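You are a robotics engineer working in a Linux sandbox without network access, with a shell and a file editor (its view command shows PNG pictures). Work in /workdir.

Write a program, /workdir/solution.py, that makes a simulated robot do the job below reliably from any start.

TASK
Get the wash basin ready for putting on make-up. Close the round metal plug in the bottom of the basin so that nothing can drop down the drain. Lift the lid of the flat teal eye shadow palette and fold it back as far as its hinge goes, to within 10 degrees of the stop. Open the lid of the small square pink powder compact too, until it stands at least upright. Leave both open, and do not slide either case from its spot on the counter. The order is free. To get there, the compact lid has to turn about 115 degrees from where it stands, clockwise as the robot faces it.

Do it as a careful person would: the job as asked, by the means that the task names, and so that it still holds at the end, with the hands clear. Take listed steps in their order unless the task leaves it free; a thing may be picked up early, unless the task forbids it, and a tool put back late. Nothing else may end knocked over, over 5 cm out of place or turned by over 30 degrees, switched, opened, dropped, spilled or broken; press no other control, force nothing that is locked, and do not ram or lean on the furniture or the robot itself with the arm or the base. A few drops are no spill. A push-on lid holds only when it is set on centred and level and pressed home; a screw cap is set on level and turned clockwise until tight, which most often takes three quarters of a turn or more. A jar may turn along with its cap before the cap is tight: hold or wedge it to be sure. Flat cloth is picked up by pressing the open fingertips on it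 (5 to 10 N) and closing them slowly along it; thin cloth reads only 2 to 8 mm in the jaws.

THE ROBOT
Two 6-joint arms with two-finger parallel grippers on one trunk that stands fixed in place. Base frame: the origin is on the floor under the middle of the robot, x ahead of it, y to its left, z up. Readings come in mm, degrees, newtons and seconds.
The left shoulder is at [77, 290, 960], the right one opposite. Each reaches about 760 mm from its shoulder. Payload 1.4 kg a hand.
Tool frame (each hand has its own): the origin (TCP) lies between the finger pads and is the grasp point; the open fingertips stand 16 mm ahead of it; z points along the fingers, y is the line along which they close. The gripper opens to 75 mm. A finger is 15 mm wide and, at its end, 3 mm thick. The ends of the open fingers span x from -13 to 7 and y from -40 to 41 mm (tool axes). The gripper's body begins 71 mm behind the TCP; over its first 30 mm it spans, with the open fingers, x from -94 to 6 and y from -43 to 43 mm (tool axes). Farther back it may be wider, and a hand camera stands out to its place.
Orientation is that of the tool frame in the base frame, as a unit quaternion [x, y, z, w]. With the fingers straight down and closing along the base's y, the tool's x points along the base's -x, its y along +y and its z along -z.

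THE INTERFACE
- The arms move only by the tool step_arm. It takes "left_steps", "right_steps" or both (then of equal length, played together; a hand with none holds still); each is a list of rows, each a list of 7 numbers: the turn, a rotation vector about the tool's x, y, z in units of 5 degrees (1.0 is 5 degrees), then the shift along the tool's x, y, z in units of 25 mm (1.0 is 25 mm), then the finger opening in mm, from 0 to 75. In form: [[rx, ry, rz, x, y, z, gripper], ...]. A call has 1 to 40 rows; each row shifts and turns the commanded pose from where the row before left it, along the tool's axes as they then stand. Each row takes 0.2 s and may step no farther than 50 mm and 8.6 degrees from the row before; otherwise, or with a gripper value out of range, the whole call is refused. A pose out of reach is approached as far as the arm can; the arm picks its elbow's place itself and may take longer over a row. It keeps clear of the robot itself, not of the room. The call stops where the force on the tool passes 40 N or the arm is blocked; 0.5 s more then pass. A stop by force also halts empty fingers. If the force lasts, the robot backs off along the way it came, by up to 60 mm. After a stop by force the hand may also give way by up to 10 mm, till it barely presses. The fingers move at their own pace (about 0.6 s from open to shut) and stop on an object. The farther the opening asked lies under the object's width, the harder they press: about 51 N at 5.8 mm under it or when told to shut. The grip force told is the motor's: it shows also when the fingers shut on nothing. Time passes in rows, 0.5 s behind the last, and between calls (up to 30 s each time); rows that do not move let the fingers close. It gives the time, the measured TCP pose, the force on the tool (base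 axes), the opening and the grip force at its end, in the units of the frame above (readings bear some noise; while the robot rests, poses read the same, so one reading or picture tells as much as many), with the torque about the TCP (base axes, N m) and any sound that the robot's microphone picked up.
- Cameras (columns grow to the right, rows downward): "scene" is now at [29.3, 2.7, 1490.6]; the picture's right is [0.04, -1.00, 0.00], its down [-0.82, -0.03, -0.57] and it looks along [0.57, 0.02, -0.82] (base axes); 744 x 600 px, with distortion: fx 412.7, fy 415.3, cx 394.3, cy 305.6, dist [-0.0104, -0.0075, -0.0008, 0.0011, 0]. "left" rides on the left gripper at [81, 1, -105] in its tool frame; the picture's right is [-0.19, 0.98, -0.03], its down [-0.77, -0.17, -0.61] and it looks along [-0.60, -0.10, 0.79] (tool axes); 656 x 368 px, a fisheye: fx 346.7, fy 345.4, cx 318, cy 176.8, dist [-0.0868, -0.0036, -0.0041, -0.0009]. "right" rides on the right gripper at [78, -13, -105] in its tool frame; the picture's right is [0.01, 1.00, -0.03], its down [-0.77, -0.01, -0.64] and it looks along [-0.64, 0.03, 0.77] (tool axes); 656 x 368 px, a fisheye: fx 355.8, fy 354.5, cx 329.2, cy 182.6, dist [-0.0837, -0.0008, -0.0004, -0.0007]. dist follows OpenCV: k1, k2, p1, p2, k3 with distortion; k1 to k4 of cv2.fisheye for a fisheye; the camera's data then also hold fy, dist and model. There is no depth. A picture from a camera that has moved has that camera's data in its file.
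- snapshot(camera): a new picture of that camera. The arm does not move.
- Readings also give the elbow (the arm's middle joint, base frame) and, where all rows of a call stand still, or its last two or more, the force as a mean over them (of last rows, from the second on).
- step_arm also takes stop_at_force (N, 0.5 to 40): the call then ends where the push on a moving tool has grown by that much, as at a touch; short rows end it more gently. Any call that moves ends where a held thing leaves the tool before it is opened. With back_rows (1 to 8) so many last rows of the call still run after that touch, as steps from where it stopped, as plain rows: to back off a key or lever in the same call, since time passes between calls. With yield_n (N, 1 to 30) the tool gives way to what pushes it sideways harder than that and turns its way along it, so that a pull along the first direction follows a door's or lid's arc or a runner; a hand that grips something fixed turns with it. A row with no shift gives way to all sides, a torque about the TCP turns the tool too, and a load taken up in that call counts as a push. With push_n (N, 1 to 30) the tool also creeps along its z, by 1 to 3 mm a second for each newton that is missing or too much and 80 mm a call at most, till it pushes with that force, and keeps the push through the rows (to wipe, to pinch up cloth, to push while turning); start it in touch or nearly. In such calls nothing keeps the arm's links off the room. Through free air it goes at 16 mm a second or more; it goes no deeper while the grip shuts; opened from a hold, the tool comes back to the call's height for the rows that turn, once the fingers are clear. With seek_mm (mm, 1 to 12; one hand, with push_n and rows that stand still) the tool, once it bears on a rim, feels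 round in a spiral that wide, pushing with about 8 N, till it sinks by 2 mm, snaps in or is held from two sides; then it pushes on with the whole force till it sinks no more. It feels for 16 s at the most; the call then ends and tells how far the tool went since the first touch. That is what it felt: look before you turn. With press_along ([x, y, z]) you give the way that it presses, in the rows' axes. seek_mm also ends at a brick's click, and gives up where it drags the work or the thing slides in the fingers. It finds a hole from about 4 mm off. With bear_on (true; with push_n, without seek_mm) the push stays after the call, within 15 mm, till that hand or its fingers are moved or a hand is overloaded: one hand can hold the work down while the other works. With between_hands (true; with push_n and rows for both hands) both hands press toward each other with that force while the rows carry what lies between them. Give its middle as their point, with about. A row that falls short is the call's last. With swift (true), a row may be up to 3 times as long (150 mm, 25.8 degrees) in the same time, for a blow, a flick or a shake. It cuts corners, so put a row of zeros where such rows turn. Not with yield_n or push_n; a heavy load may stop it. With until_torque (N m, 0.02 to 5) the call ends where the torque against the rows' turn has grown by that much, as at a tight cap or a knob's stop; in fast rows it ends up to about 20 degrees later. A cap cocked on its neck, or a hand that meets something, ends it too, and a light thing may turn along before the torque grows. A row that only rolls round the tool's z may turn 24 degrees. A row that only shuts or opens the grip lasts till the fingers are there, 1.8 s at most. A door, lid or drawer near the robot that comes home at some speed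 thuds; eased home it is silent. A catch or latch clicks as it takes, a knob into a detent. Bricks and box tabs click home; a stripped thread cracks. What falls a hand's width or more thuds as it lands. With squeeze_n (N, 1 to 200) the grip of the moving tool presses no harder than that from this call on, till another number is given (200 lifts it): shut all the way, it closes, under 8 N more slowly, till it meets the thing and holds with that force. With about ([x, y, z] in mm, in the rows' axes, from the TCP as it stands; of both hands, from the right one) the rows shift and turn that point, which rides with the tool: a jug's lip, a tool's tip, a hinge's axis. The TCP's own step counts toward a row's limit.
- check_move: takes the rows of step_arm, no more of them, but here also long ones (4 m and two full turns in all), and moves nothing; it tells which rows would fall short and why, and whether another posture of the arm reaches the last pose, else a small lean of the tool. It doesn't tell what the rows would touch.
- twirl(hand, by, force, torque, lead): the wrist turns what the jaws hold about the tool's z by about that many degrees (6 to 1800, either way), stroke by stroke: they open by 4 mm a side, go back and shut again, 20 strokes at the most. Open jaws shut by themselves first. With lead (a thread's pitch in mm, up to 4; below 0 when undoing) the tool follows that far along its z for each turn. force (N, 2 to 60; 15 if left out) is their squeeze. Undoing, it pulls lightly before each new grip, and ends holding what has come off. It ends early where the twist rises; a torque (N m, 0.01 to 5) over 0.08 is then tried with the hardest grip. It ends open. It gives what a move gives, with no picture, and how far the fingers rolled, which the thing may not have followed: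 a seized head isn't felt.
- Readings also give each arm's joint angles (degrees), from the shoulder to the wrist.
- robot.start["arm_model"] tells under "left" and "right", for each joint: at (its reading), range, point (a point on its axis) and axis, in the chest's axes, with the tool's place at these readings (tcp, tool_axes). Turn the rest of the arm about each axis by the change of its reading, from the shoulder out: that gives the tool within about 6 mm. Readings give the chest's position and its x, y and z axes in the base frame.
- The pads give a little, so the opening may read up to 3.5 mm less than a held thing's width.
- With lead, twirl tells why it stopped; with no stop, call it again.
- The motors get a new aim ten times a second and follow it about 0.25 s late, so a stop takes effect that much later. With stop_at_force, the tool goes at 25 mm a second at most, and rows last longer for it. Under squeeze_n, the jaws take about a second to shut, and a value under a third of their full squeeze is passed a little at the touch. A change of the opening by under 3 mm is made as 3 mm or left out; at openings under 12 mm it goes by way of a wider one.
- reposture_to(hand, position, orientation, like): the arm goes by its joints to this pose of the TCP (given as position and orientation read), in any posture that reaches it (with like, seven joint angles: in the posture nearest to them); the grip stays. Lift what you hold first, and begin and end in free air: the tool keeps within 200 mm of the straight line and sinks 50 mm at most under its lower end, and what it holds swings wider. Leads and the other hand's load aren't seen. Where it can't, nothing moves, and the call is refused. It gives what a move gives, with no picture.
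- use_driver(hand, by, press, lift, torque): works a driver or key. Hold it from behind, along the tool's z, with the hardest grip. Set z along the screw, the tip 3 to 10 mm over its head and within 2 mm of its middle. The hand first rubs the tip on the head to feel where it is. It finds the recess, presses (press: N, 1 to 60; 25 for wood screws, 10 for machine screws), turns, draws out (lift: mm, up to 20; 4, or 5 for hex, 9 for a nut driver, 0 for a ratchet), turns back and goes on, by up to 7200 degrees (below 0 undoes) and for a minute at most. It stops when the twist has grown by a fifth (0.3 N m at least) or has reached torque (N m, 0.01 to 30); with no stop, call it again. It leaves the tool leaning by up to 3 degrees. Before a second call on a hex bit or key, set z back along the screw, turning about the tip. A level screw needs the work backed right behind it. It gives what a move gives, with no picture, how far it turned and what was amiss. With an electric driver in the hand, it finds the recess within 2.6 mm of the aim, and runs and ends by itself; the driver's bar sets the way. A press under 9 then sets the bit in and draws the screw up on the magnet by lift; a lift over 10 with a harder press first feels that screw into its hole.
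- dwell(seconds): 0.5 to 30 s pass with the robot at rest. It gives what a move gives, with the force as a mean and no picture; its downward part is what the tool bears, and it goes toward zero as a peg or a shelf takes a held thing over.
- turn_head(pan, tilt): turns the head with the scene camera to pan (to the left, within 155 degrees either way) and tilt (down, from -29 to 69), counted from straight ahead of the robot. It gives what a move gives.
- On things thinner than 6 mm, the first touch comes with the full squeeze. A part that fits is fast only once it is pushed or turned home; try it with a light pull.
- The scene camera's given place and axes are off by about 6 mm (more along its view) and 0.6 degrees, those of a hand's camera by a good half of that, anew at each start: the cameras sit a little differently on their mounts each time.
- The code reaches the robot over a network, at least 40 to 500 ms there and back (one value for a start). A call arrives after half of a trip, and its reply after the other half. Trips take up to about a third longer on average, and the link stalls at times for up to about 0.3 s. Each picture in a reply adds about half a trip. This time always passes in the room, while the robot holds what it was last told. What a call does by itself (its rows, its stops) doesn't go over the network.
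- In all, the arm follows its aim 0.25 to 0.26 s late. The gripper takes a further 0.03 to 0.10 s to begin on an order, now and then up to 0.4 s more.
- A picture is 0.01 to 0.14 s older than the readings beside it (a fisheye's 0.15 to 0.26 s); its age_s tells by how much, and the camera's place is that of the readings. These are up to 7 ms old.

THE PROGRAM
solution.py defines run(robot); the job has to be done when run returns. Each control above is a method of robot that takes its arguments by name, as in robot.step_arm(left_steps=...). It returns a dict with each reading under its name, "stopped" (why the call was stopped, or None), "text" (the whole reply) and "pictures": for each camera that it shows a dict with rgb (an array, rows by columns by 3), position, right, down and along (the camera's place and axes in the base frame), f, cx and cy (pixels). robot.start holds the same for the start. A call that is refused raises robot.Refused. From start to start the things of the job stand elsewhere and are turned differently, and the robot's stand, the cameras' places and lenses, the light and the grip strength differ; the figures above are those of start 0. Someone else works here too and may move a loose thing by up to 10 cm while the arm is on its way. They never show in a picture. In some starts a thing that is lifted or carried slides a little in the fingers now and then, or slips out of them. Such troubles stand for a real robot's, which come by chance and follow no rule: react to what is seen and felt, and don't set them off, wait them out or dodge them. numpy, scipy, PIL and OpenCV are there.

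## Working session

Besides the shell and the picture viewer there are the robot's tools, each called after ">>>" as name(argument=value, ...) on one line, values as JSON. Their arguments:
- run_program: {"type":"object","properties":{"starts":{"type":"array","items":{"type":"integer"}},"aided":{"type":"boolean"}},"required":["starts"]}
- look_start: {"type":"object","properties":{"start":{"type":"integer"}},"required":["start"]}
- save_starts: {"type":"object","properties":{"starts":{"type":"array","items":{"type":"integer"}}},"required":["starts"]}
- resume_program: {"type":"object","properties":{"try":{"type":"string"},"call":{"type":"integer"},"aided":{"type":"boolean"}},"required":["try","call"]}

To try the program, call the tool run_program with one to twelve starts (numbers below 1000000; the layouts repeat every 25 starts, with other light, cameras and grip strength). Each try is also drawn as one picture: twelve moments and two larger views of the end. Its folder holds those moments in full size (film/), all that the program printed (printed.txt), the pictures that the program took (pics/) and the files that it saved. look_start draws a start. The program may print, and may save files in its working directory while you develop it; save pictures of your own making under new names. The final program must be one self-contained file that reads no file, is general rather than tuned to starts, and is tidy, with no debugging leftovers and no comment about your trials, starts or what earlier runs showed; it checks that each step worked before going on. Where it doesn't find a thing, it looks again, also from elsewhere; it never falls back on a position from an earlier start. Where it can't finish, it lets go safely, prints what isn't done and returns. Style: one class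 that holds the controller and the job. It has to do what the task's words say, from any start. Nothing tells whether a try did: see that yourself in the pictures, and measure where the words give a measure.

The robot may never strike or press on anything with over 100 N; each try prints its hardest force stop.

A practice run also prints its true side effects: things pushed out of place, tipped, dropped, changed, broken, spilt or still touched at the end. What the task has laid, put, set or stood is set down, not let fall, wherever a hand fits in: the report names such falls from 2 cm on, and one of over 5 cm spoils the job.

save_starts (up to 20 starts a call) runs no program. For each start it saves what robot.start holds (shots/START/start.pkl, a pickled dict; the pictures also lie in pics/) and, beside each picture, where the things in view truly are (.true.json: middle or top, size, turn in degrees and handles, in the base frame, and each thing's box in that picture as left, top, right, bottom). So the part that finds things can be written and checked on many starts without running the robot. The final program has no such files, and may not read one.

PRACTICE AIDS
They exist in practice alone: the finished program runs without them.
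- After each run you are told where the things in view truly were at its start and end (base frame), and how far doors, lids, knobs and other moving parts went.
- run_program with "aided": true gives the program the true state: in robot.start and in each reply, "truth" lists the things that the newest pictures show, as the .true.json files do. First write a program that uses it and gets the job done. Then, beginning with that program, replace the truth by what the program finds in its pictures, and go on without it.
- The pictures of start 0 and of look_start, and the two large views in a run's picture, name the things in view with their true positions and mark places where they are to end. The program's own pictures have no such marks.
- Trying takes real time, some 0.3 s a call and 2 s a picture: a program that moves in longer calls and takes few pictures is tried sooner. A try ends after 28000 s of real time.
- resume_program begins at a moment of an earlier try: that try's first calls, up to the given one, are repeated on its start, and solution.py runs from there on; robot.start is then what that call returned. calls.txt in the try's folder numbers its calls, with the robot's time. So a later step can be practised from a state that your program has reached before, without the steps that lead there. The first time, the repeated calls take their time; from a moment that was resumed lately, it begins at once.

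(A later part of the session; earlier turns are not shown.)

>>> run_program(starts=[300,302,303,312,313,314,315,316,317,318,319,320], aided=true)

```text
start 300: the program ran to its end; ended at 587 s after 329 calls; force stops 0; side effects: none; picture: runs/115_start300/film.png
truly, at the start (base frame, mm): basin stopper middle [588.0, -122.0, 700.0], slid to 14.0 (shut 0.0, open 14.0); compact lid middle [731.0, 101.0, 814.0], turned to -0.0 degrees (shut 0.0, open 115.0); compact lid middle [321.0, -78.0, 814.0], turned to -0.0 degrees (shut 0.0, open 115.0); powder compact middle [321.0, -78.0, 803.0], turned 6.0 degrees; bath soap box middle [526.0, -394.0, 1054.0], turned -141.0 degrees; soap pump middle [504.0, -322.0, 972.0], slid to -0.0 (shut 0.0, open 12.0); soap bottle middle [500.0, -328.0, 875.0], turned -155.0 degrees; small rubber duck middle [571.0, -343.0, 1058.0], turned -171.0 degrees; framed picture middle [112.0, -754.0, 919.0], turned -141.0 degrees; sprayer trigger middle [245.0, -504.0, 684.0], turned to -0.0 degrees (shut 0.0, open 9.0); bidet sprayer middle [275.0, -525.0, 664.0], turned 129.0 degrees; tip-out tray middle [490.0, 59.0, 664.0], turned to -0.0 degrees (shut 0.0, open 40.0); flush lever middle [121.0, -500.0, 684.0], turned to -0.0 degrees (shut 0.0, open 32.0); body lotion bottle middle [29.0, -707.0, 838.0], turned 167.0 degrees; toothbrush middle [619.0, -344.0, 1129.0], turned -51.0 degrees; tank lid middle [57.0, -699.0, 737.0], turned 129.0 degrees
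truly, at the end (base frame, mm): basin stopper middle [588.0, -122.0, 686.0], slid to -0.0 (shut 0.0, open 14.0); compact lid middle [758.0, 53.0, 842.0], turned to 114.9 degrees (shut 0.0, open 115.0); compact lid middle [314.0, -33.0, 836.0], turned to 114.9 degrees (shut 0.0, open 115.0); toothbrush middle [619.0, -344.0, 1129.0], turned -51.0 degrees; bathroom light switch middle [672.0, 297.0, 1202.0], turned to 50.0 degrees (shut 0.0, open 50.0); small rubber duck middle [571.0, -343.0, 1058.0], turned -171.0 degrees; bath soap box middle [526.0, -394.0, 1054.0], turned -141.0 degrees; fan switch middle [705.0, 257.0, 1193.0], turned to -0.0 degrees (shut 0.0, open 50.0); soap pump middle [504.0, -322.0, 972.0], slid to -0.0 (shut 0.0, open 12.0); right mirror door middle [490.0, -367.0, 1728.0], slid to 0.0 (shut 0.0, open 225.0)
truly, parts that move: basin stopper slides from 0 (shut) to 14 (open) mm: 14 at the start, -0 to 14 on the way, -0 at the end; compact lid turns from 0 (shut) to 115 (open) degrees: -0 at the start, -0 to -0 on the way, -0 at the end; compact lid turns from 0 (shut) to 115 (open) degrees: -0 at the start, -0 to -0 on the way, -0 at the end; soap pump slides from 0 (shut) to 12 (open) mm: -0 at the start, -0 to -0 on the way, -0 at the end; sprayer trigger turns from 0 (shut) to 9 (open) degrees: -0 at the start, -0 to -0 on the way, -0 at the end; tip-out tray turns from 0 (shut) to 40 (open) degrees: -0 at the start, -0 to -0 on the way, -0 at the end; flush lever turns from 0 (shut) to 32 (open) degrees: -0 at the start, -0 to -0 on the way, -0 at the end; bathroom light switch turns from 0 (shut) to 50 (open) degrees: 50 at the start, 50 to 50 on the way, 50 at the end

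start 302: the program ran to its end; ended at 562 s after 357 calls; force stops 0; side effects: none; picture: runs/115_start302/film.png
truly, at the start (base frame, mm): basin stopper middle [694.0, 194.0, 711.0], slid to 14.0 (shut 0.0, open 14.0); compact lid middle [591.0, 437.0, 824.0], turned to -0.0 degrees (shut 0.0, open 115.0); compact lid middle [527.0, -69.0, 824.0], turned to -0.0 degrees (shut 0.0, open 115.0); bathroom light switch middle [392.0, 496.0, 1213.0], turned to 50.0 degrees (shut 0.0, open 50.0); powder compact middle [527.0, -69.0, 814.0], turned 74.0 degrees; fan switch middle [444.0, 501.0, 1204.0], turned to -0.0 degrees (shut 0.0, open 50.0); tip-out tray middle [489.0, 213.0, 675.0], turned to -0.0 degrees (shut 0.0, open 40.0); eye shadow palette middle [591.0, 436.0, 815.0], turned -127.0 degrees
truly, at the end (base frame, mm): basin stopper middle [694.0, 194.0, 697.0], slid to 0.0 (shut 0.0, open 14.0); compact lid middle [637.0, 417.0, 852.0], turned to 114.8 degrees (shut 0.0, open 115.0); compact lid middle [492.0, -58.0, 845.0], turned to 114.9 degrees (shut 0.0, open 115.0); bathroom light switch middle [392.0, 496.0, 1213.0], turned to 50.0 degrees (shut 0.0, open 50.0); fan switch middle [444.0, 501.0, 1204.0], turned to -0.0 degrees (shut 0.0, open 50.0)
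truly, parts that move: basin stopper slides from 0 (shut) to 14 (open) mm: 14 at the start, -0 to 14 on the way, 0 at the end; compact lid turns from 0 (shut) to 115 (open) degrees: -0 at the start, -0 to -0 on the way, -0 at the end; compact lid turns from 0 (shut) to 115 (open) degrees: -0 at the start, -0 to -0 on the way, -0 at the end; bathroom light switch turns from 0 (shut) to 50 (open) degrees: 50 at the start, 50 to 50 on the way, 50 at the end; fan switch turns from 0 (shut) to 50 (open) degrees: -0 at the start, -0 to -0 on the way, -0 at the end; tip-out tray turns from 0 (shut) to 40 (open) degrees: -0 at the start, -0 to -0 on the way, -0 at the end; compact lid turns from 0 (shut) to 115 (open) degrees: -0 at the start, -0 to -0 on the way, -0 at the end; hot basin tap turns from 0 (shut) to 120 (open) degrees: 0 at the start, 0 to 0 on the way, 0 at the end

start 303: the program ran to its end; ended at 943 s after 461 calls; force stops 0; side effects: none; picture: runs/115_start303/film.png
truly, at the start (base frame, mm): basin stopper middle [691.0, -33.0, 695.0], slid to 14.0 (shut 0.0, open 14.0); compact lid middle [635.0, 243.0, 810.0], turned to -0.0 degrees (shut 0.0, open 115.0); compact lid middle [493.0, -217.0, 809.0], turned to -0.0 degrees (shut 0.0, open 115.0); powder compact middle [494.0, -217.0, 799.0], turned -104.0 degrees; bathroom light switch middle [436.0, 309.0, 1198.0], turned to 50.0 degrees (shut 0.0, open 50.0); fan switch middle [488.0, 307.0, 1188.0], turned to -0.0 degrees (shut 0.0, open 50.0); tip-out tray middle [491.0, 15.0, 660.0], turned to -0.0 degrees (shut 0.0, open 40.0)
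truly, at the end (base frame, mm): basin stopper middle [691.0, -33.0, 690.0], slid to 9.0 (shut 0.0, open 14.0); compact lid middle [690.0, 244.0, 837.0], turned to 115.0 degrees (shut 0.0, open 115.0); compact lid middle [531.0, -230.0, 833.0], turned to 106.6 degrees (shut 0.0, open 115.0); bathroom light switch middle [436.0, 309.0, 1198.0], turned to 50.0 degrees (shut 0.0, open 50.0); fan switch middle [488.0, 307.0, 1188.0], turned to -0.0 degrees (shut 0.0, open 50.0)
truly, parts that move: basin stopper slides from 0 (shut) to 14 (open) mm: 14 at the start, 9 to 14 on the way, 9 at the end; compact lid turns from 0 (shut) to 115 (open) degrees: -0 at the start, -0 to -0 on the way, -0 at the end; compact lid turns from 0 (shut) to 115 (open) degrees: -0 at the start, -0 to -0 on the way, -0 at the end; bathroom light switch turns from 0 (shut) to 50 (open) degrees: 50 at the start, 50 to 50 on the way, 50 at the end; fan switch turns from 0 (shut) to 50 (open) degrees: -0 at the start, -0 to -0 on the way, -0 at the end; tip-out tray turns from 0 (shut) to 40 (open) degrees: -0 at the start, -0 to -0 on the way, -0 at the end; compact lid turns from 0 (shut) to 115 (open) degrees: -0 at the start, -0 to -0 on the way, -0 at the end; hot basin tap turns from 0 (shut) to 120 (open) degrees: 0 at the start, 0 to 0 on the way, 0 at the end

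start 312: the program ran to its end; ended at 543 s after 303 calls; force stops 0; side effects: none; picture: runs/115_start312/film.png
truly, at the start (base frame, mm): basin stopper middle [627.0, -5.0, 702.0], slid to 14.0 (shut 0.0, open 14.0); compact lid middle [675.0, 276.0, 815.0], turned to -0.0 degrees (shut 0.0, open 115.0); compact lid middle [433.0, -132.0, 814.0], turned to -0.0 degrees (shut 0.0, open 115.0); powder compact middle [434.0, -132.0, 805.0], turned -71.0 degrees; soap pump middle [600.0, -232.0, 974.0], slid to -0.0 (shut 0.0, open 12.0); soap bottle middle [593.0, -236.0, 877.0], turned 174.0 degrees; bath soap box middle [623.0, -284.0, 1057.0], turned -129.0 degrees; small rubber duck middle [656.0, -225.0, 1060.0], turned -159.0 degrees; tip-out tray middle [494.0, 152.0, 666.0], turned to -0.0 degrees (shut 0.0, open 40.0); toothbrush middle [703.0, -216.0, 1132.0], turned -39.0 degrees; eye shadow palette middle [675.0, 276.0, 805.0], turned 27.0 degrees; sprayer trigger middle [384.0, -439.0, 686.0], turned to -0.0 degrees (shut 0.0, open 9.0)
truly, at the end (base frame, mm): basin stopper middle [627.0, -5.0, 688.0], slid to -0.0 (shut 0.0, open 14.0); compact lid middle [642.0, 327.0, 843.0], turned to 114.8 degrees (shut 0.0, open 115.0); compact lid middle [472.0, -118.0, 834.0], turned to 115.0 degrees (shut 0.0, open 115.0); toothbrush middle [703.0, -216.0, 1132.0], turned -39.0 degrees; bath soap box middle [623.0, -284.0, 1057.0], turned -129.0 degrees; bathroom light switch middle [623.0, 422.0, 1204.0], turned to 50.0 degrees (shut 0.0, open 50.0); small rubber duck middle [656.0, -225.0, 1060.0], turned -159.0 degrees; fan switch middle [664.0, 389.0, 1195.0], turned to -0.0 degrees (shut 0.0, open 50.0)
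truly, parts that move: basin stopper slides from 0 (shut) to 14 (open) mm: 14 at the start, -0 to 14 on the way, -0 at the end; compact lid turns from 0 (shut) to 115 (open) degrees: -0 at the start, -0 to -0 on the way, -0 at the end; compact lid turns from 0 (shut) to 115 (open) degrees: -0 at the start, -0 to -0 on the way, -0 at the end; soap pump slides from 0 (shut) to 12 (open) mm: -0 at the start, -0 to -0 on the way, -0 at the end; tip-out tray turns from 0 (shut) to 40 (open) degrees: -0 at the start, -0 to -0 on the way, -0 at the end; sprayer trigger turns from 0 (shut) to 9 (open) degrees: -0 at the start, -0 to -0 on the way, -0 at the end; bathroom light switch turns from 0 (shut) to 50 (open) degrees: 50 at the start, 50 to 50 on the way, 50 at the end; fan switch turns from 0 (shut) to 50 (open) degrees: -0 at the start, -0 to -0 on the way, -0 at the end

start 313: the program ran to its end; ended at 875 s after 437 calls; force stops 0; side effects: none; picture: runs/115_start313/film.png
truly, at the start (base frame, mm): basin stopper middle [592.0, -40.0, 704.0], slid to 14.0 (shut 0.0, open 14.0); compact lid middle [680.0, 247.0, 817.0], turned to -0.0 degrees (shut 0.0, open 115.0); compact lid middle [363.0, -113.0, 816.0], turned to -0.0 degrees (shut 0.0, open 115.0); powder compact middle [364.0, -113.0, 807.0], turned -132.0 degrees; soap pump middle [542.0, -268.0, 976.0], slid to -0.0 (shut 0.0, open 12.0); tip-out tray middle [481.0, 134.0, 668.0], turned to -0.0 degrees (shut 0.0, open 40.0); bath soap box middle [549.0, -316.0, 1058.0], turned -137.0 degrees; soap bottle middle [542.0, -275.0, 878.0], turned -123.0 degrees; small rubber duck middle [591.0, -261.0, 1062.0], turned -167.0 degrees; eye shadow palette middle [680.0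, 247.0, 807.0], turned 134.0 degrees; bathroom light switch middle [645.0, 384.0, 1206.0], turned to 50.0 degrees (shut 0.0, open 50.0); fan switch middle [681.0, 346.0, 1197.0], turned to -0.0 degrees (shut 0.0, open 50.0); toothbrush middle [638.0, -259.0, 1133.0], turned -47.0 degrees; cold basin tap middle [637.0, -208.0, 850.0], turned to 0.0 degrees (shut 0.0, open 120.0)
truly, at the end (base frame, mm): basin stopper middle [592.0, -40.0, 690.0], slid to 0.0 (shut 0.0, open 14.0); compact lid middle [643.0, 209.0, 845.0], turned to 114.8 degrees (shut 0.0, open 115.0); compact lid middle [398.0, -142.0, 837.0], turned to 114.6 degrees (shut 0.0, open 115.0); bathroom light switch middle [645.0, 384.0, 1206.0], turned to 50.0 degrees (shut 0.0, open 50.0); fan switch middle [681.0, 346.0, 1197.0], turned to -0.0 degrees (shut 0.0, open 50.0); right mirror door middle [512.0, -291.0, 1731.0], slid to 0.0 (shut 0.0, open 225.0); toothbrush middle [638.0, -259.0, 1133.0], turned -47.0 degrees; bath soap box middle [549.0, -316.0, 1058.0], turned -137.0 degrees; small rubber duck middle [591.0, -261.0, 1062.0], turned -167.0 degrees
truly, parts that move: basin stopper slides from 0 (shut) to 14 (open) mm: 14 at the start, -0 to 14 on the way, 0 at the end; compact lid turns from 0 (shut) to 115 (open) degrees: -0 at the start, -0 to -0 on the way, -0 at the end; compact lid turns from 0 (shut) to 115 (open) degrees: -0 at the start, -0 to -0 on the way, -0 at the end; soap pump slides from 0 (shut) to 12 (open) mm: -0 at the start, -0 to -0 on the way, -0 at the end; tip-out tray turns from 0 (shut) to 40 (open) degrees: -0 at the start, -0 to -0 on the way, -0 at the end; bathroom light switch turns from 0 (shut) to 50 (open) degrees: 50 at the start, 50 to 50 on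 the way, 50 at the end; fan switch turns from 0 (shut) to 50 (open) degrees: -0 at the start, -0 to -0 on the way, -0 at the end; cold basin tap turns from 0 (shut) to 120 (open) degrees: 0 at the start, 0 to 0 on the way, 0 at the end

start 314: the program ran to its end; ended at 626 s after 355 calls; force stops 0; side effects: none; picture: runs/115_start314/film.png
truly, at the start (base frame, mm): basin stopper middle [608.0, -11.0, 712.0], slid to 14.0 (shut 0.0, open 14.0); compact lid middle [405.0, -129.0, 824.0], turned to -0.0 degrees (shut 0.0, open 115.0); powder compact middle [405.0, -130.0, 815.0], turned -165.0 degrees; soap pump middle [551.0, -240.0, 983.0], slid to -0.0 (shut 0.0, open 12.0); soap bottle middle [548.0, -247.0, 886.0], turned -145.0 degrees; tip-out tray middle [487.0, 156.0, 676.0], turned to -0.0 degrees (shut 0.0, open 40.0); bath soap box middle [581.0, -288.0, 1066.0], turned -133.0 degrees; small rubber duck middle [619.0, -232.0, 1069.0], turned -163.0 degrees; cold basin tap middle [662.0, -176.0, 858.0], turned to 0.0 degrees (shut 0.0, open 120.0)
truly, at the end (base frame, mm): basin stopper middle [608.0, -11.0, 698.0], slid to 0.0 (shut 0.0, open 14.0); compact lid middle [728.0, 192.0, 849.0], turned to 114.8 degrees (shut 0.0, open 115.0); compact lid middle [414.0, -171.0, 845.0], turned to 115.0 degrees (shut 0.0, open 115.0); bathroom light switch middle [637.0, 415.0, 1214.0], turned to 50.0 degrees (shut 0.0, open 50.0); fan switch middle [674.0, 379.0, 1205.0], turned to -0.0 degrees (shut 0.0, open 50.0); toothbrush middle [667.0, -227.0, 1141.0], turned -43.0 degrees; bath soap box middle [581.0, -288.0, 1066.0], turned -133.0 degrees; small rubber duck middle [619.0, -232.0, 1069.0], turned -163.0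 degrees; soap pump middle [551.0, -240.0, 983.0], slid to -0.0 (shut 0.0, open 12.0); right mirror door middle [542.0, -266.0, 1739.0], slid to 0.0 (shut 0.0, open 225.0)
truly, parts that move: basin stopper slides from 0 (shut) to 14 (open) mm: 14 at the start, -0 to 14 on the way, 0 at the end; compact lid turns from 0 (shut) to 115 (open) degrees: -0 at the start, -0 to -0 on the way, -0 at the end; soap pump slides from 0 (shut) to 12 (open) mm: -0 at the start, -0 to -0 on the way, -0 at the end; tip-out tray turns from 0 (shut) to 40 (open) degrees: -0 at the start, -0 to -0 on the way, -0 at the end; cold basin tap turns from 0 (shut) to 120 (open) degrees: 0 at the start, 0 to 0 on the way, 0 at the end; bathroom light switch turns from 0 (shut) to 50 (open) degrees: 50 at the start, 50 to 50 on the way, 50 at the end; compact lid turns from 0 (shut) to 115 (open) degrees: -0 at the start, -0 to -0 on the way, -0 at the end; compact lid turns from 0 (shut) to 115 (open) degrees: -0 at the start, -0 to -0 on the way, -0 at the end

start 315: the program ran to its end; ended at 601 s after 373 calls; force stops 0; side effects: none; picture: runs/115_start315/film.png
truly, at the start (base frame, mm): basin stopper middle [636.0, -109.0, 702.0], slid to 14.0 (shut 0.0, open 14.0); compact lid middle [730.0, 193.0, 814.0], turned to -0.0 degrees (shut 0.0, open 115.0); compact lid middle [369.0, -129.0, 815.0], turned to -0.0 degrees (shut 0.0, open 115.0); body lotion pump middle [141.0, -703.0, 946.0], slid to -0.0 (shut 0.0, open 12.0); body lotion bottle middle [149.0, -703.0, 841.0], turned -150.0 degrees; sprayer trigger middle [312.0, -508.0, 686.0], turned to -0.0 degrees (shut 0.0, open 9.0); flush lever middle [188.0, -510.0, 686.0], turned to -0.0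 degrees (shut 0.0, open 32.0); framed picture middle [192.0, -765.0, 921.0], turned -138.0 degrees; bidet sprayer middle [343.0, -527.0, 666.0], turned 132.0 degrees; soap pump middle [549.0, -321.0, 974.0], slid to -0.0 (shut 0.0, open 12.0); soap bottle middle [547.0, -328.0, 876.0], turned -137.0 degrees; powder compact middle [369.0, -129.0, 805.0], turned -3.0 degrees; bath soap box middle [588.0, -384.0, 1056.0], turned -138.0 degrees; tank lid middle [134.0, -712.0, 739.0], turned 132.0 degrees; small rubber duck middle [630.0, -330.0, 1060.0], turned -168.0 degrees; tip-out tray middle [529.0, 67.0, 666.0], turned to -0.0 degrees (shut 0.0, open 40.0)
truly, at the end (base frame, mm): basin stopper middle [636.0, -109.0, 688.0], slid to 0.0 (shut 0.0, open 14.0); compact lid middle [706.0, 147.0, 840.0], turned to 114.9 degrees (shut 0.0, open 115.0); compact lid middle [373.0, -89.0, 837.0], turned to 114.9 degrees (shut 0.0, open 115.0); bathroom light switch middle [698.0, 313.0, 1204.0], turned to 50.0 degrees (shut 0.0, open 50.0); fan switch middle [733.0, 275.0, 1195.0], turned to -0.0 degrees (shut 0.0, open 50.0); toothbrush middle [678.0, -329.0, 1131.0], turned -48.0 degrees
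truly, parts that move: basin stopper slides from 0 (shut) to 14 (open) mm: 14 at the start, -0 to 14 on the way, 0 at the end; compact lid turns from 0 (shut) to 115 (open) degrees: -0 at the start, -0 to -0 on the way, -0 at the end; compact lid turns from 0 (shut) to 115 (open) degrees: -0 at the start, -0 to -0 on the way, -0 at the end; body lotion pump slides from 0 (shut) to 12 (open) mm: -0 at the start, -0 to -0 on the way, -0 at the end; sprayer trigger turns from 0 (shut) to 9 (open) degrees: -0 at the start, -0 to -0 on the way, -0 at the end; flush lever turns from 0 (shut) to 32 (open) degrees: -0 at the start, -0 to -0 on the way, -0 at the end; soap pump slides from 0 (shut) to 12 (open) mm: -0 at the start, -0 to -0 on the way, -0 at the end; tip-out tray turns from 0 (shut) to 40 (open) degrees: -0 at the start, -0 to -0 on the way, -0 at the end

start 316: the program ran to its end; ended at 598 s after 345 calls; force stops 0; side effects: none; picture: runs/115_start316/film.png
truly, at the start (base frame, mm): basin stopper middle [576.0, -60.0, 710.0], slid to 14.0 (shut 0.0, open 14.0); compact lid middle [758.0, 151.0, 823.0], turned to -0.0 degrees (shut 0.0, open 115.0); compact lid middle [348.0, -150.0, 822.0], turned to -0.0 degrees (shut 0.0, open 115.0); powder compact middle [348.0, -149.0, 813.0], turned -12.0 degrees; soap pump middle [550.0, -286.0, 981.0], slid to -0.0 (shut 0.0, open 12.0); soap bottle middle [543.0, -287.0, 884.0], turned 152.0 degrees; bath soap box middle [540.0, -336.0, 1064.0], turned -135.0 degrees; small rubber duck middle [580.0, -281.0, 1067.0], turned -165.0 degrees; tip-out tray middle [461.0, 111.0, 674.0], turned to -0.0 degrees (shut 0.0, open 40.0); cold basin tap middle [625.0, -227.0, 856.0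], turned to 0.0 degrees (shut 0.0, open 120.0); toothbrush middle [628.0, -278.0, 1139.0], turned -45.0 degrees; drain lift rod middle [676.0, -200.0, 878.0], slid to -0.0 (shut 0.0, open 20.0); hot basin tap middle [703.0, -149.0, 856.0], turned to 0.0 degrees (shut 0.0, open 120.0); sprayer trigger middle [271.0, -473.0, 694.0], turned to -0.0 degrees (shut 0.0, open 9.0); bathroom light switch middle [619.0, 365.0, 1212.0], turned to 50.0 degrees (shut 0.0, open 50.0)
truly, at the end (base frame, mm): basin stopper middle [576.0, -60.0, 696.0], slid to 0.0 (shut 0.0, open 14.0); compact lid middle [725.0, 109.0, 850.0], turned to 115.0 degrees (shut 0.0, open 115.0); compact lid middle [354.0, -112.0, 842.0], turned to 115.0 degrees (shut 0.0, open 115.0); bathroom light switch middle [619.0, 365.0, 1212.0], turned to 50.0 degrees (shut 0.0, open 50.0); fan switch middle [656.0, 328.0, 1202.0], turned to -0.0 degrees (shut 0.0, open 50.0); toothbrush middle [628.0, -278.0, 1139.0], turned -45.0 degrees; bath soap box middle [540.0, -336.0, 1064.0], turned -135.0 degrees; small rubber duck middle [580.0, -281.0, 1067.0], turned -165.0 degrees; right mirror door middle [502.0, -313.0, 1737.0], slid to 0.0 (shut 0.0, open 225.0)
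truly, parts that move: basin stopper slides from 0 (shut) to 14 (open) mm: 14 at the start, -0 to 14 on the way, 0 at the end; compact lid turns from 0 (shut) to 115 (open) degrees: -0 at the start, -0 to -0 on the way, -0 at the end; compact lid turns from 0 (shut) to 115 (open) degrees: -0 at the start, -0 to -0 on the way, -0 at the end; soap pump slides from 0 (shut) to 12 (open) mm: -0 at the start, -0 to -0 on the way, -0 at the end; tip-out tray turns from 0 (shut) to 40 (open) degrees: -0 at the start, -0 to -0 on the way, -0 at the end; cold basin tap turns from 0 (shut) to 120 (open) degrees: 0 at the start, 0 to 0 on the way, 0 at the end; drain lift rod slides from 0 (shut) to 20 (open) mm: -0 at the start, -0 to 20 on the way, 20 at the end; hot basin tap turns from 0 (shut) to 120 (open) degrees: 0 at the start, 0 to 0 on the way, 0 at the end

start 317: the program ran to its end; ended at 590 s after 293 calls; force stops 0; side effects: none; picture: runs/115_start317/film.png
truly, at the start (base frame, mm): basin stopper middle [489.0, 391.0, 705.0], slid to 14.0 (shut 0.0, open 14.0); compact lid middle [364.0, 652.0, 817.0], turned to -0.0 degrees (shut 0.0, open 115.0); compact lid middle [334.0, 196.0, 818.0], turned to -0.0 degrees (shut 0.0, open 115.0); powder compact middle [335.0, 196.0, 808.0], turned -96.0 degrees; tip-out tray middle [285.0, 423.0, 669.0], turned to -0.0 degrees (shut 0.0, open 40.0); soap pump middle [639.0, 196.0, 977.0], slid to -0.0 (shut 0.0, open 12.0); small rubber duck middle [654.0, 244.0, 1063.0], turned -118.0 degrees; cold basin tap middle [644.0, 314.0, 851.0], turned to 0.0 degrees (shut 0.0, open 120.0); eye shadow palette middle [364.0, 652.0, 808.0], turned -118.0 degrees; hot basin tap middle [641.0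, 424.0, 851.0], turned to 0.0 degrees (shut 0.0, open 120.0); drain lift rod middle [660.0, 369.0, 874.0], slid to -0.0 (shut 0.0, open 20.0); soap bottle middle [637.0, 188.0, 879.0], turned -131.0 degrees; bath soap box middle [667.0, 177.0, 1059.0], turned -88.0 degrees; toothbrush middle [684.0, 281.0, 1134.0], turned 2.0 degrees; fan switch middle [258.0, 714.0, 1198.0], turned to -0.0 degrees (shut 0.0, open 50.0); flush lever middle [505.0, -209.0, 689.0], turned to -0.0 degrees (shut 0.0, open 32.0)
truly, at the end (base frame, mm): basin stopper middle [489.0, 391.0, 691.0], slid to 0.0 (shut 0.0, open 14.0); compact lid middle [413.0, 631.0, 845.0], turned to 115.0 degrees (shut 0.0, open 115.0); compact lid middle [377.0, 192.0, 840.0], turned to 114.9 degrees (shut 0.0, open 115.0); toothbrush middle [684.0, 281.0, 1134.0], turned 2.0 degrees; small rubber duck middle [654.0, 244.0, 1063.0], turned -118.0 degrees; bath soap box middle [667.0, 177.0, 1059.0], turned -88.0 degrees
truly, parts that move: basin stopper slides from 0 (shut) to 14 (open) mm: 14 at the start, 0 to 14 on the way, 0 at the end; compact lid turns from 0 (shut) to 115 (open) degrees: -0 at the start, -0 to -0 on the way, -0 at the end; compact lid turns from 0 (shut) to 115 (open) degrees: -0 at the start, -0 to -0 on the way, -0 at the end; tip-out tray turns from 0 (shut) to 40 (open) degrees: -0 at the start, -0 to -0 on the way, -0 at the end; soap pump slides from 0 (shut) to 12 (open) mm: -0 at the start, -0 to -0 on the way, -0 at the end; cold basin tap turns from 0 (shut) to 120 (open) degrees: 0 at the start, 0 to 0 on the way, 0 at the end; hot basin tap turns from 0 (shut) to 120 (open) degrees: 0 at the start, 0 to 0 on the way, 0 at the end; drain lift rod slides from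 0 (shut) to 20 (open) mm: -0 at the start, -0 to 20 on the way, 20 at the end

start 318: the program ran to its end; ended at 592 s after 316 calls; force stops 0; side effects: none; picture: runs/115_start318/film.png
truly, at the start (base frame, mm): basin stopper middle [552.0, -23.0, 710.0], slid to 14.0 (shut 0.0, open 14.0); compact lid middle [758.0, 135.0, 825.0], turned to -0.0 degrees (shut 0.0, open 115.0); compact lid middle [314.0, -96.0, 822.0], turned to -0.0 degrees (shut 0.0, open 115.0); soap pump middle [468.0, -222.0, 982.0], slid to -0.0 (shut 0.0, open 12.0); powder compact middle [315.0, -96.0, 813.0], turned -102.0 degrees; soap bottle middle [462.0, -226.0, 885.0], turned -173.0 degrees; bath soap box middle [507.0, -298.0, 1065.0], turned -137.0 degrees; small rubber duck middle [548.0, -244.0, 1068.0], turned -167.0 degrees; cold basin tap middle [595.0, -192.0, 856.0], turned to 0.0 degrees (shut 0.0, open 120.0); toothbrush middle [596.0, -243.0, 1140.0], turned -47.0 degrees; tip-out tray middle [444.0, 152.0, 674.0], turned to -0.0 degrees (shut 0.0, open 40.0); drain lift rod middle [647.0, -167.0, 879.0], slid to -0.0 (shut 0.0, open 20.0); hot basin tap middle [676.0, -117.0, 856.0], turned to 0.0 degrees (shut 0.0, open 120.0); sprayer trigger middle [232.0, -425.0, 694.0], turned to -0.0 degrees (shut 0.0, open 9.0); bidet sprayer middle [263.0, -444.0, 674.0], turned 133.0 degrees
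truly, at the end (base frame, mm): basin stopper middle [552.0, -23.0, 696.0], slid to -0.0 (shut 0.0, open 14.0); compact lid middle [703.0, 138.0, 856.0], turned to 115.0 degrees (shut 0.0, open 115.0); compact lid middle [348.0, -108.0, 844.0], turned to 105.1 degrees (shut 0.0, open 115.0); toothbrush middle [596.0, -243.0, 1140.0], turned -47.0 degrees; bath soap box middle [507.0, -298.0, 1065.0], turned -137.0 degrees; small rubber duck middle [548.0, -244.0, 1068.0], turned -167.0 degrees; soap pump middle [468.0, -222.0, 982.0], slid to -0.0 (shut 0.0, open 12.0); bathroom light switch middle [611.0, 400.0, 1212.0], turned to 50.0 degrees (shut 0.0, open 50.0); fan switch middle [646.0, 362.0, 1203.0], turned to -0.0 degrees (shut 0.0, open 50.0); right mirror door middle [469.0, -273.0, 1738.0], slid to 0.0 (shut 0.0, open 225.0)
truly, parts that move: basin stopper slides from 0 (shut) to 14 (open) mm: 14 at the start, -0 to 14 on the way, -0 at the end; compact lid turns from 0 (shut) to 115 (open) degrees: -0 at the start, -0 to 115 on the way, 115 at the end; compact lid turns from 0 (shut) to 115 (open) degrees: -0 at the start, -0 to -0 on the way, -0 at the end; soap pump slides from 0 (shut) to 12 (open) mm: -0 at the start, -0 to -0 on the way, -0 at the end; cold basin tap turns from 0 (shut) to 120 (open) degrees: 0 at the start, 0 to 0 on the way, 0 at the end; tip-out tray turns from 0 (shut) to 40 (open) degrees: -0 at the start, -0 to -0 on the way, -0 at the end; drain lift rod slides from 0 (shut) to 20 (open) mm: -0 at the start, -0 to 20 on the way, 20 at the end; hot basin tap turns from 0 (shut) to 120 (open) degrees: 0 at the start, 0 to 0 on the way, 0 at the end

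start 319: the program ran to its end; ended at 502 s after 364 calls; force stops 0; side effects: palette was pushed out of place; palette is still touched; picture: runs/115_start319/film.png
truly, at the start (base frame, mm): basin stopper middle [610.0, -15.0, 696.0], slid to 14.0 (shut 0.0, open 14.0); compact lid middle [673.0, 304.0, 809.0], turned to -0.0 degrees (shut 0.0, open 115.0); compact lid middle [383.0, -98.0, 808.0], turned to -0.0 degrees (shut 0.0, open 115.0); powder compact middle [383.0, -97.0, 799.0], turned 43.0 degrees; soap bottle middle [525.0, -227.0, 870.0], turned -141.0 degrees; tip-out tray middle [497.0, 157.0, 660.0], turned to -0.0 degrees (shut 0.0, open 40.0); bath soap box middle [571.0, -291.0, 1050.0], turned -136.0 degrees; small rubber duck middle [612.0, -237.0, 1054.0], turned -166.0 degrees; cold basin tap middle [657.0, -183.0, 842.0], turned to 0.0 degrees (shut 0.0, open 120.0); eye shadow palette middle [673.0, 304.0, 799.0], turned 144.0 degrees
truly, at the end (base frame, mm): basin stopper middle [610.0, -15.0, 682.0], slid to -0.0 (shut 0.0, open 14.0); compact lid middle [356.0, -124.0, 1514.0], turned to 54.5 degrees (shut 0.0, open 115.0); compact lid middle [353.0, -67.0, 827.0], turned to 115.0 degrees (shut 0.0, open 115.0); eye shadow palette middle [344.0, -132.0, 1474.0], turned -158.0 degrees; right mirror door middle [533.0, -268.0, 1723.0], slid to 0.0 (shut 0.0, open 225.0)
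truly, parts that move: basin stopper slides from 0 (shut) to 14 (open) mm: 14 at the start, -0 to 14 on the way, -0 at the end; compact lid turns from 0 (shut) to 115 (open) degrees: -0 at the start, -0 to -0 on the way, -0 at the end; compact lid turns from 0 (shut) to 115 (open) degrees: -0 at the start, -0 to -0 on the way, -0 at the end; tip-out tray turns from 0 (shut) to 40 (open) degrees: -0 at the start, -0 to -0 on the way, -0 at the end; cold basin tap turns from 0 (shut) to 120 (open) degrees: 0 at the start, 0 to 0 on the way, 0 at the end; body lotion pump slides from 0 (shut) to 12 (open) mm: -0 at the start, -0 to -0 on the way, -0 at the end; soap pump slides from 0 (shut) to 12 (open) mm: -0 at the start, -0 to -0 on the way, -0 at the end; bathroom light switch turns from 0 (shut) to 50 (open) degrees: 50 at the start, 50 to 50 on the way, 50 at the end

start 320: the program ran to its end; ended at 574 s after 353 calls; force stops 0; side effects: none; picture: runs/115_start320/film.png
truly, at the start (base frame, mm): basin stopper middle [558.0, -75.0, 695.0], slid to 14.0 (shut 0.0, open 14.0); compact lid middle [651.0, 222.0, 808.0], turned to -0.0 degrees (shut 0.0, open 115.0); compact lid middle [282.0, -99.0, 806.0], turned to -0.0 degrees (shut 0.0, open 115.0); soap pump middle [473.0, -282.0, 967.0], slid to -0.0 (shut 0.0, open 12.0); bath soap box middle [509.0, -349.0, 1049.0], turned -138.0 degrees; soap bottle middle [467.0, -286.0, 869.0], turned -173.0 degrees; sprayer trigger middle [232.0, -472.0, 679.0], turned to -0.0 degrees (shut 0.0, open 9.0); bidet sprayer middle [263.0, -492.0, 659.0], turned 132.0 degrees; framed picture middle [111.0, -728.0, 915.0], turned -138.0 degrees; small rubber duck middle [551.0, -296.0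, 1053.0], turned -168.0 degrees; body lotion bottle middle [68.0, -667.0, 834.0], turned -150.0 degrees; flush lever middle [109.0, -474.0, 679.0], turned to -0.0 degrees (shut 0.0, open 32.0); powder compact middle [282.0, -100.0, 797.0], turned 129.0 degrees; toothbrush middle [599.0, -296.0, 1124.0], turned -48.0 degrees; tip-out tray middle [452.0, 101.0, 659.0], turned to -0.0 degrees (shut 0.0, open 40.0); tank lid middle [54.0, -676.0, 733.0], turned 132.0 degrees
truly, at the end (base frame, mm): basin stopper middle [558.0, -75.0, 681.0], slid to -0.0 (shut 0.0, open 14.0); compact lid middle [646.0, 172.0, 837.0], turned to 114.9 degrees (shut 0.0, open 115.0); compact lid middle [259.0, -124.0, 825.0], turned to 115.0 degrees (shut 0.0, open 115.0); bathroom light switch middle [623.0, 347.0, 1197.0], turned to 50.0 degrees (shut 0.0, open 50.0); fan switch middle [658.0, 308.0, 1188.0], turned to -0.0 degrees (shut 0.0, open 50.0); toothbrush middle [599.0, -296.0, 1124.0], turned -48.0 degrees; right mirror door middle [472.0, -324.0, 1722.0], slid to 0.0 (shut 0.0, open 225.0); bath soap box middle [509.0, -349.0, 1049.0], turned -138.0 degrees; small rubber duck middle [551.0, -296.0, 1053.0], turned -168.0 degrees; soap pump middle [473.0, -282.0, 967.0], slid to -0.0 (shut 0.0, open 12.0)
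truly, parts that move: basin stopper slides from 0 (shut) to 14 (open) mm: 14 at the start, -0 to 14 on the way, -0 at the end; compact lid turns from 0 (shut) to 115 (open) degrees: -0 at the start, -0 to -0 on the way, -0 at the end; compact lid turns from 0 (shut) to 115 (open) degrees: -0 at the start, -0 to -0 on the way, -0 at the end; soap pump slides from 0 (shut) to 12 (open) mm: -0 at the start, -0 to -0 on the way, -0 at the end; sprayer trigger turns from 0 (shut) to 9 (open) degrees: -0 at the start, -0 to -0 on the way, -0 at the end; flush lever turns from 0 (shut) to 32 (open) degrees: -0 at the start, -0 to -0 on the way, -0 at the end; tip-out tray turns from 0 (shut) to 40 (open) degrees: -0 at the start, -0 to -0 on the way, -0 at the end; bathroom light switch turns from 0 (shut) to 50 (open) degrees: 50 at the start, 50 to 50 on the way, 50 at the end
```

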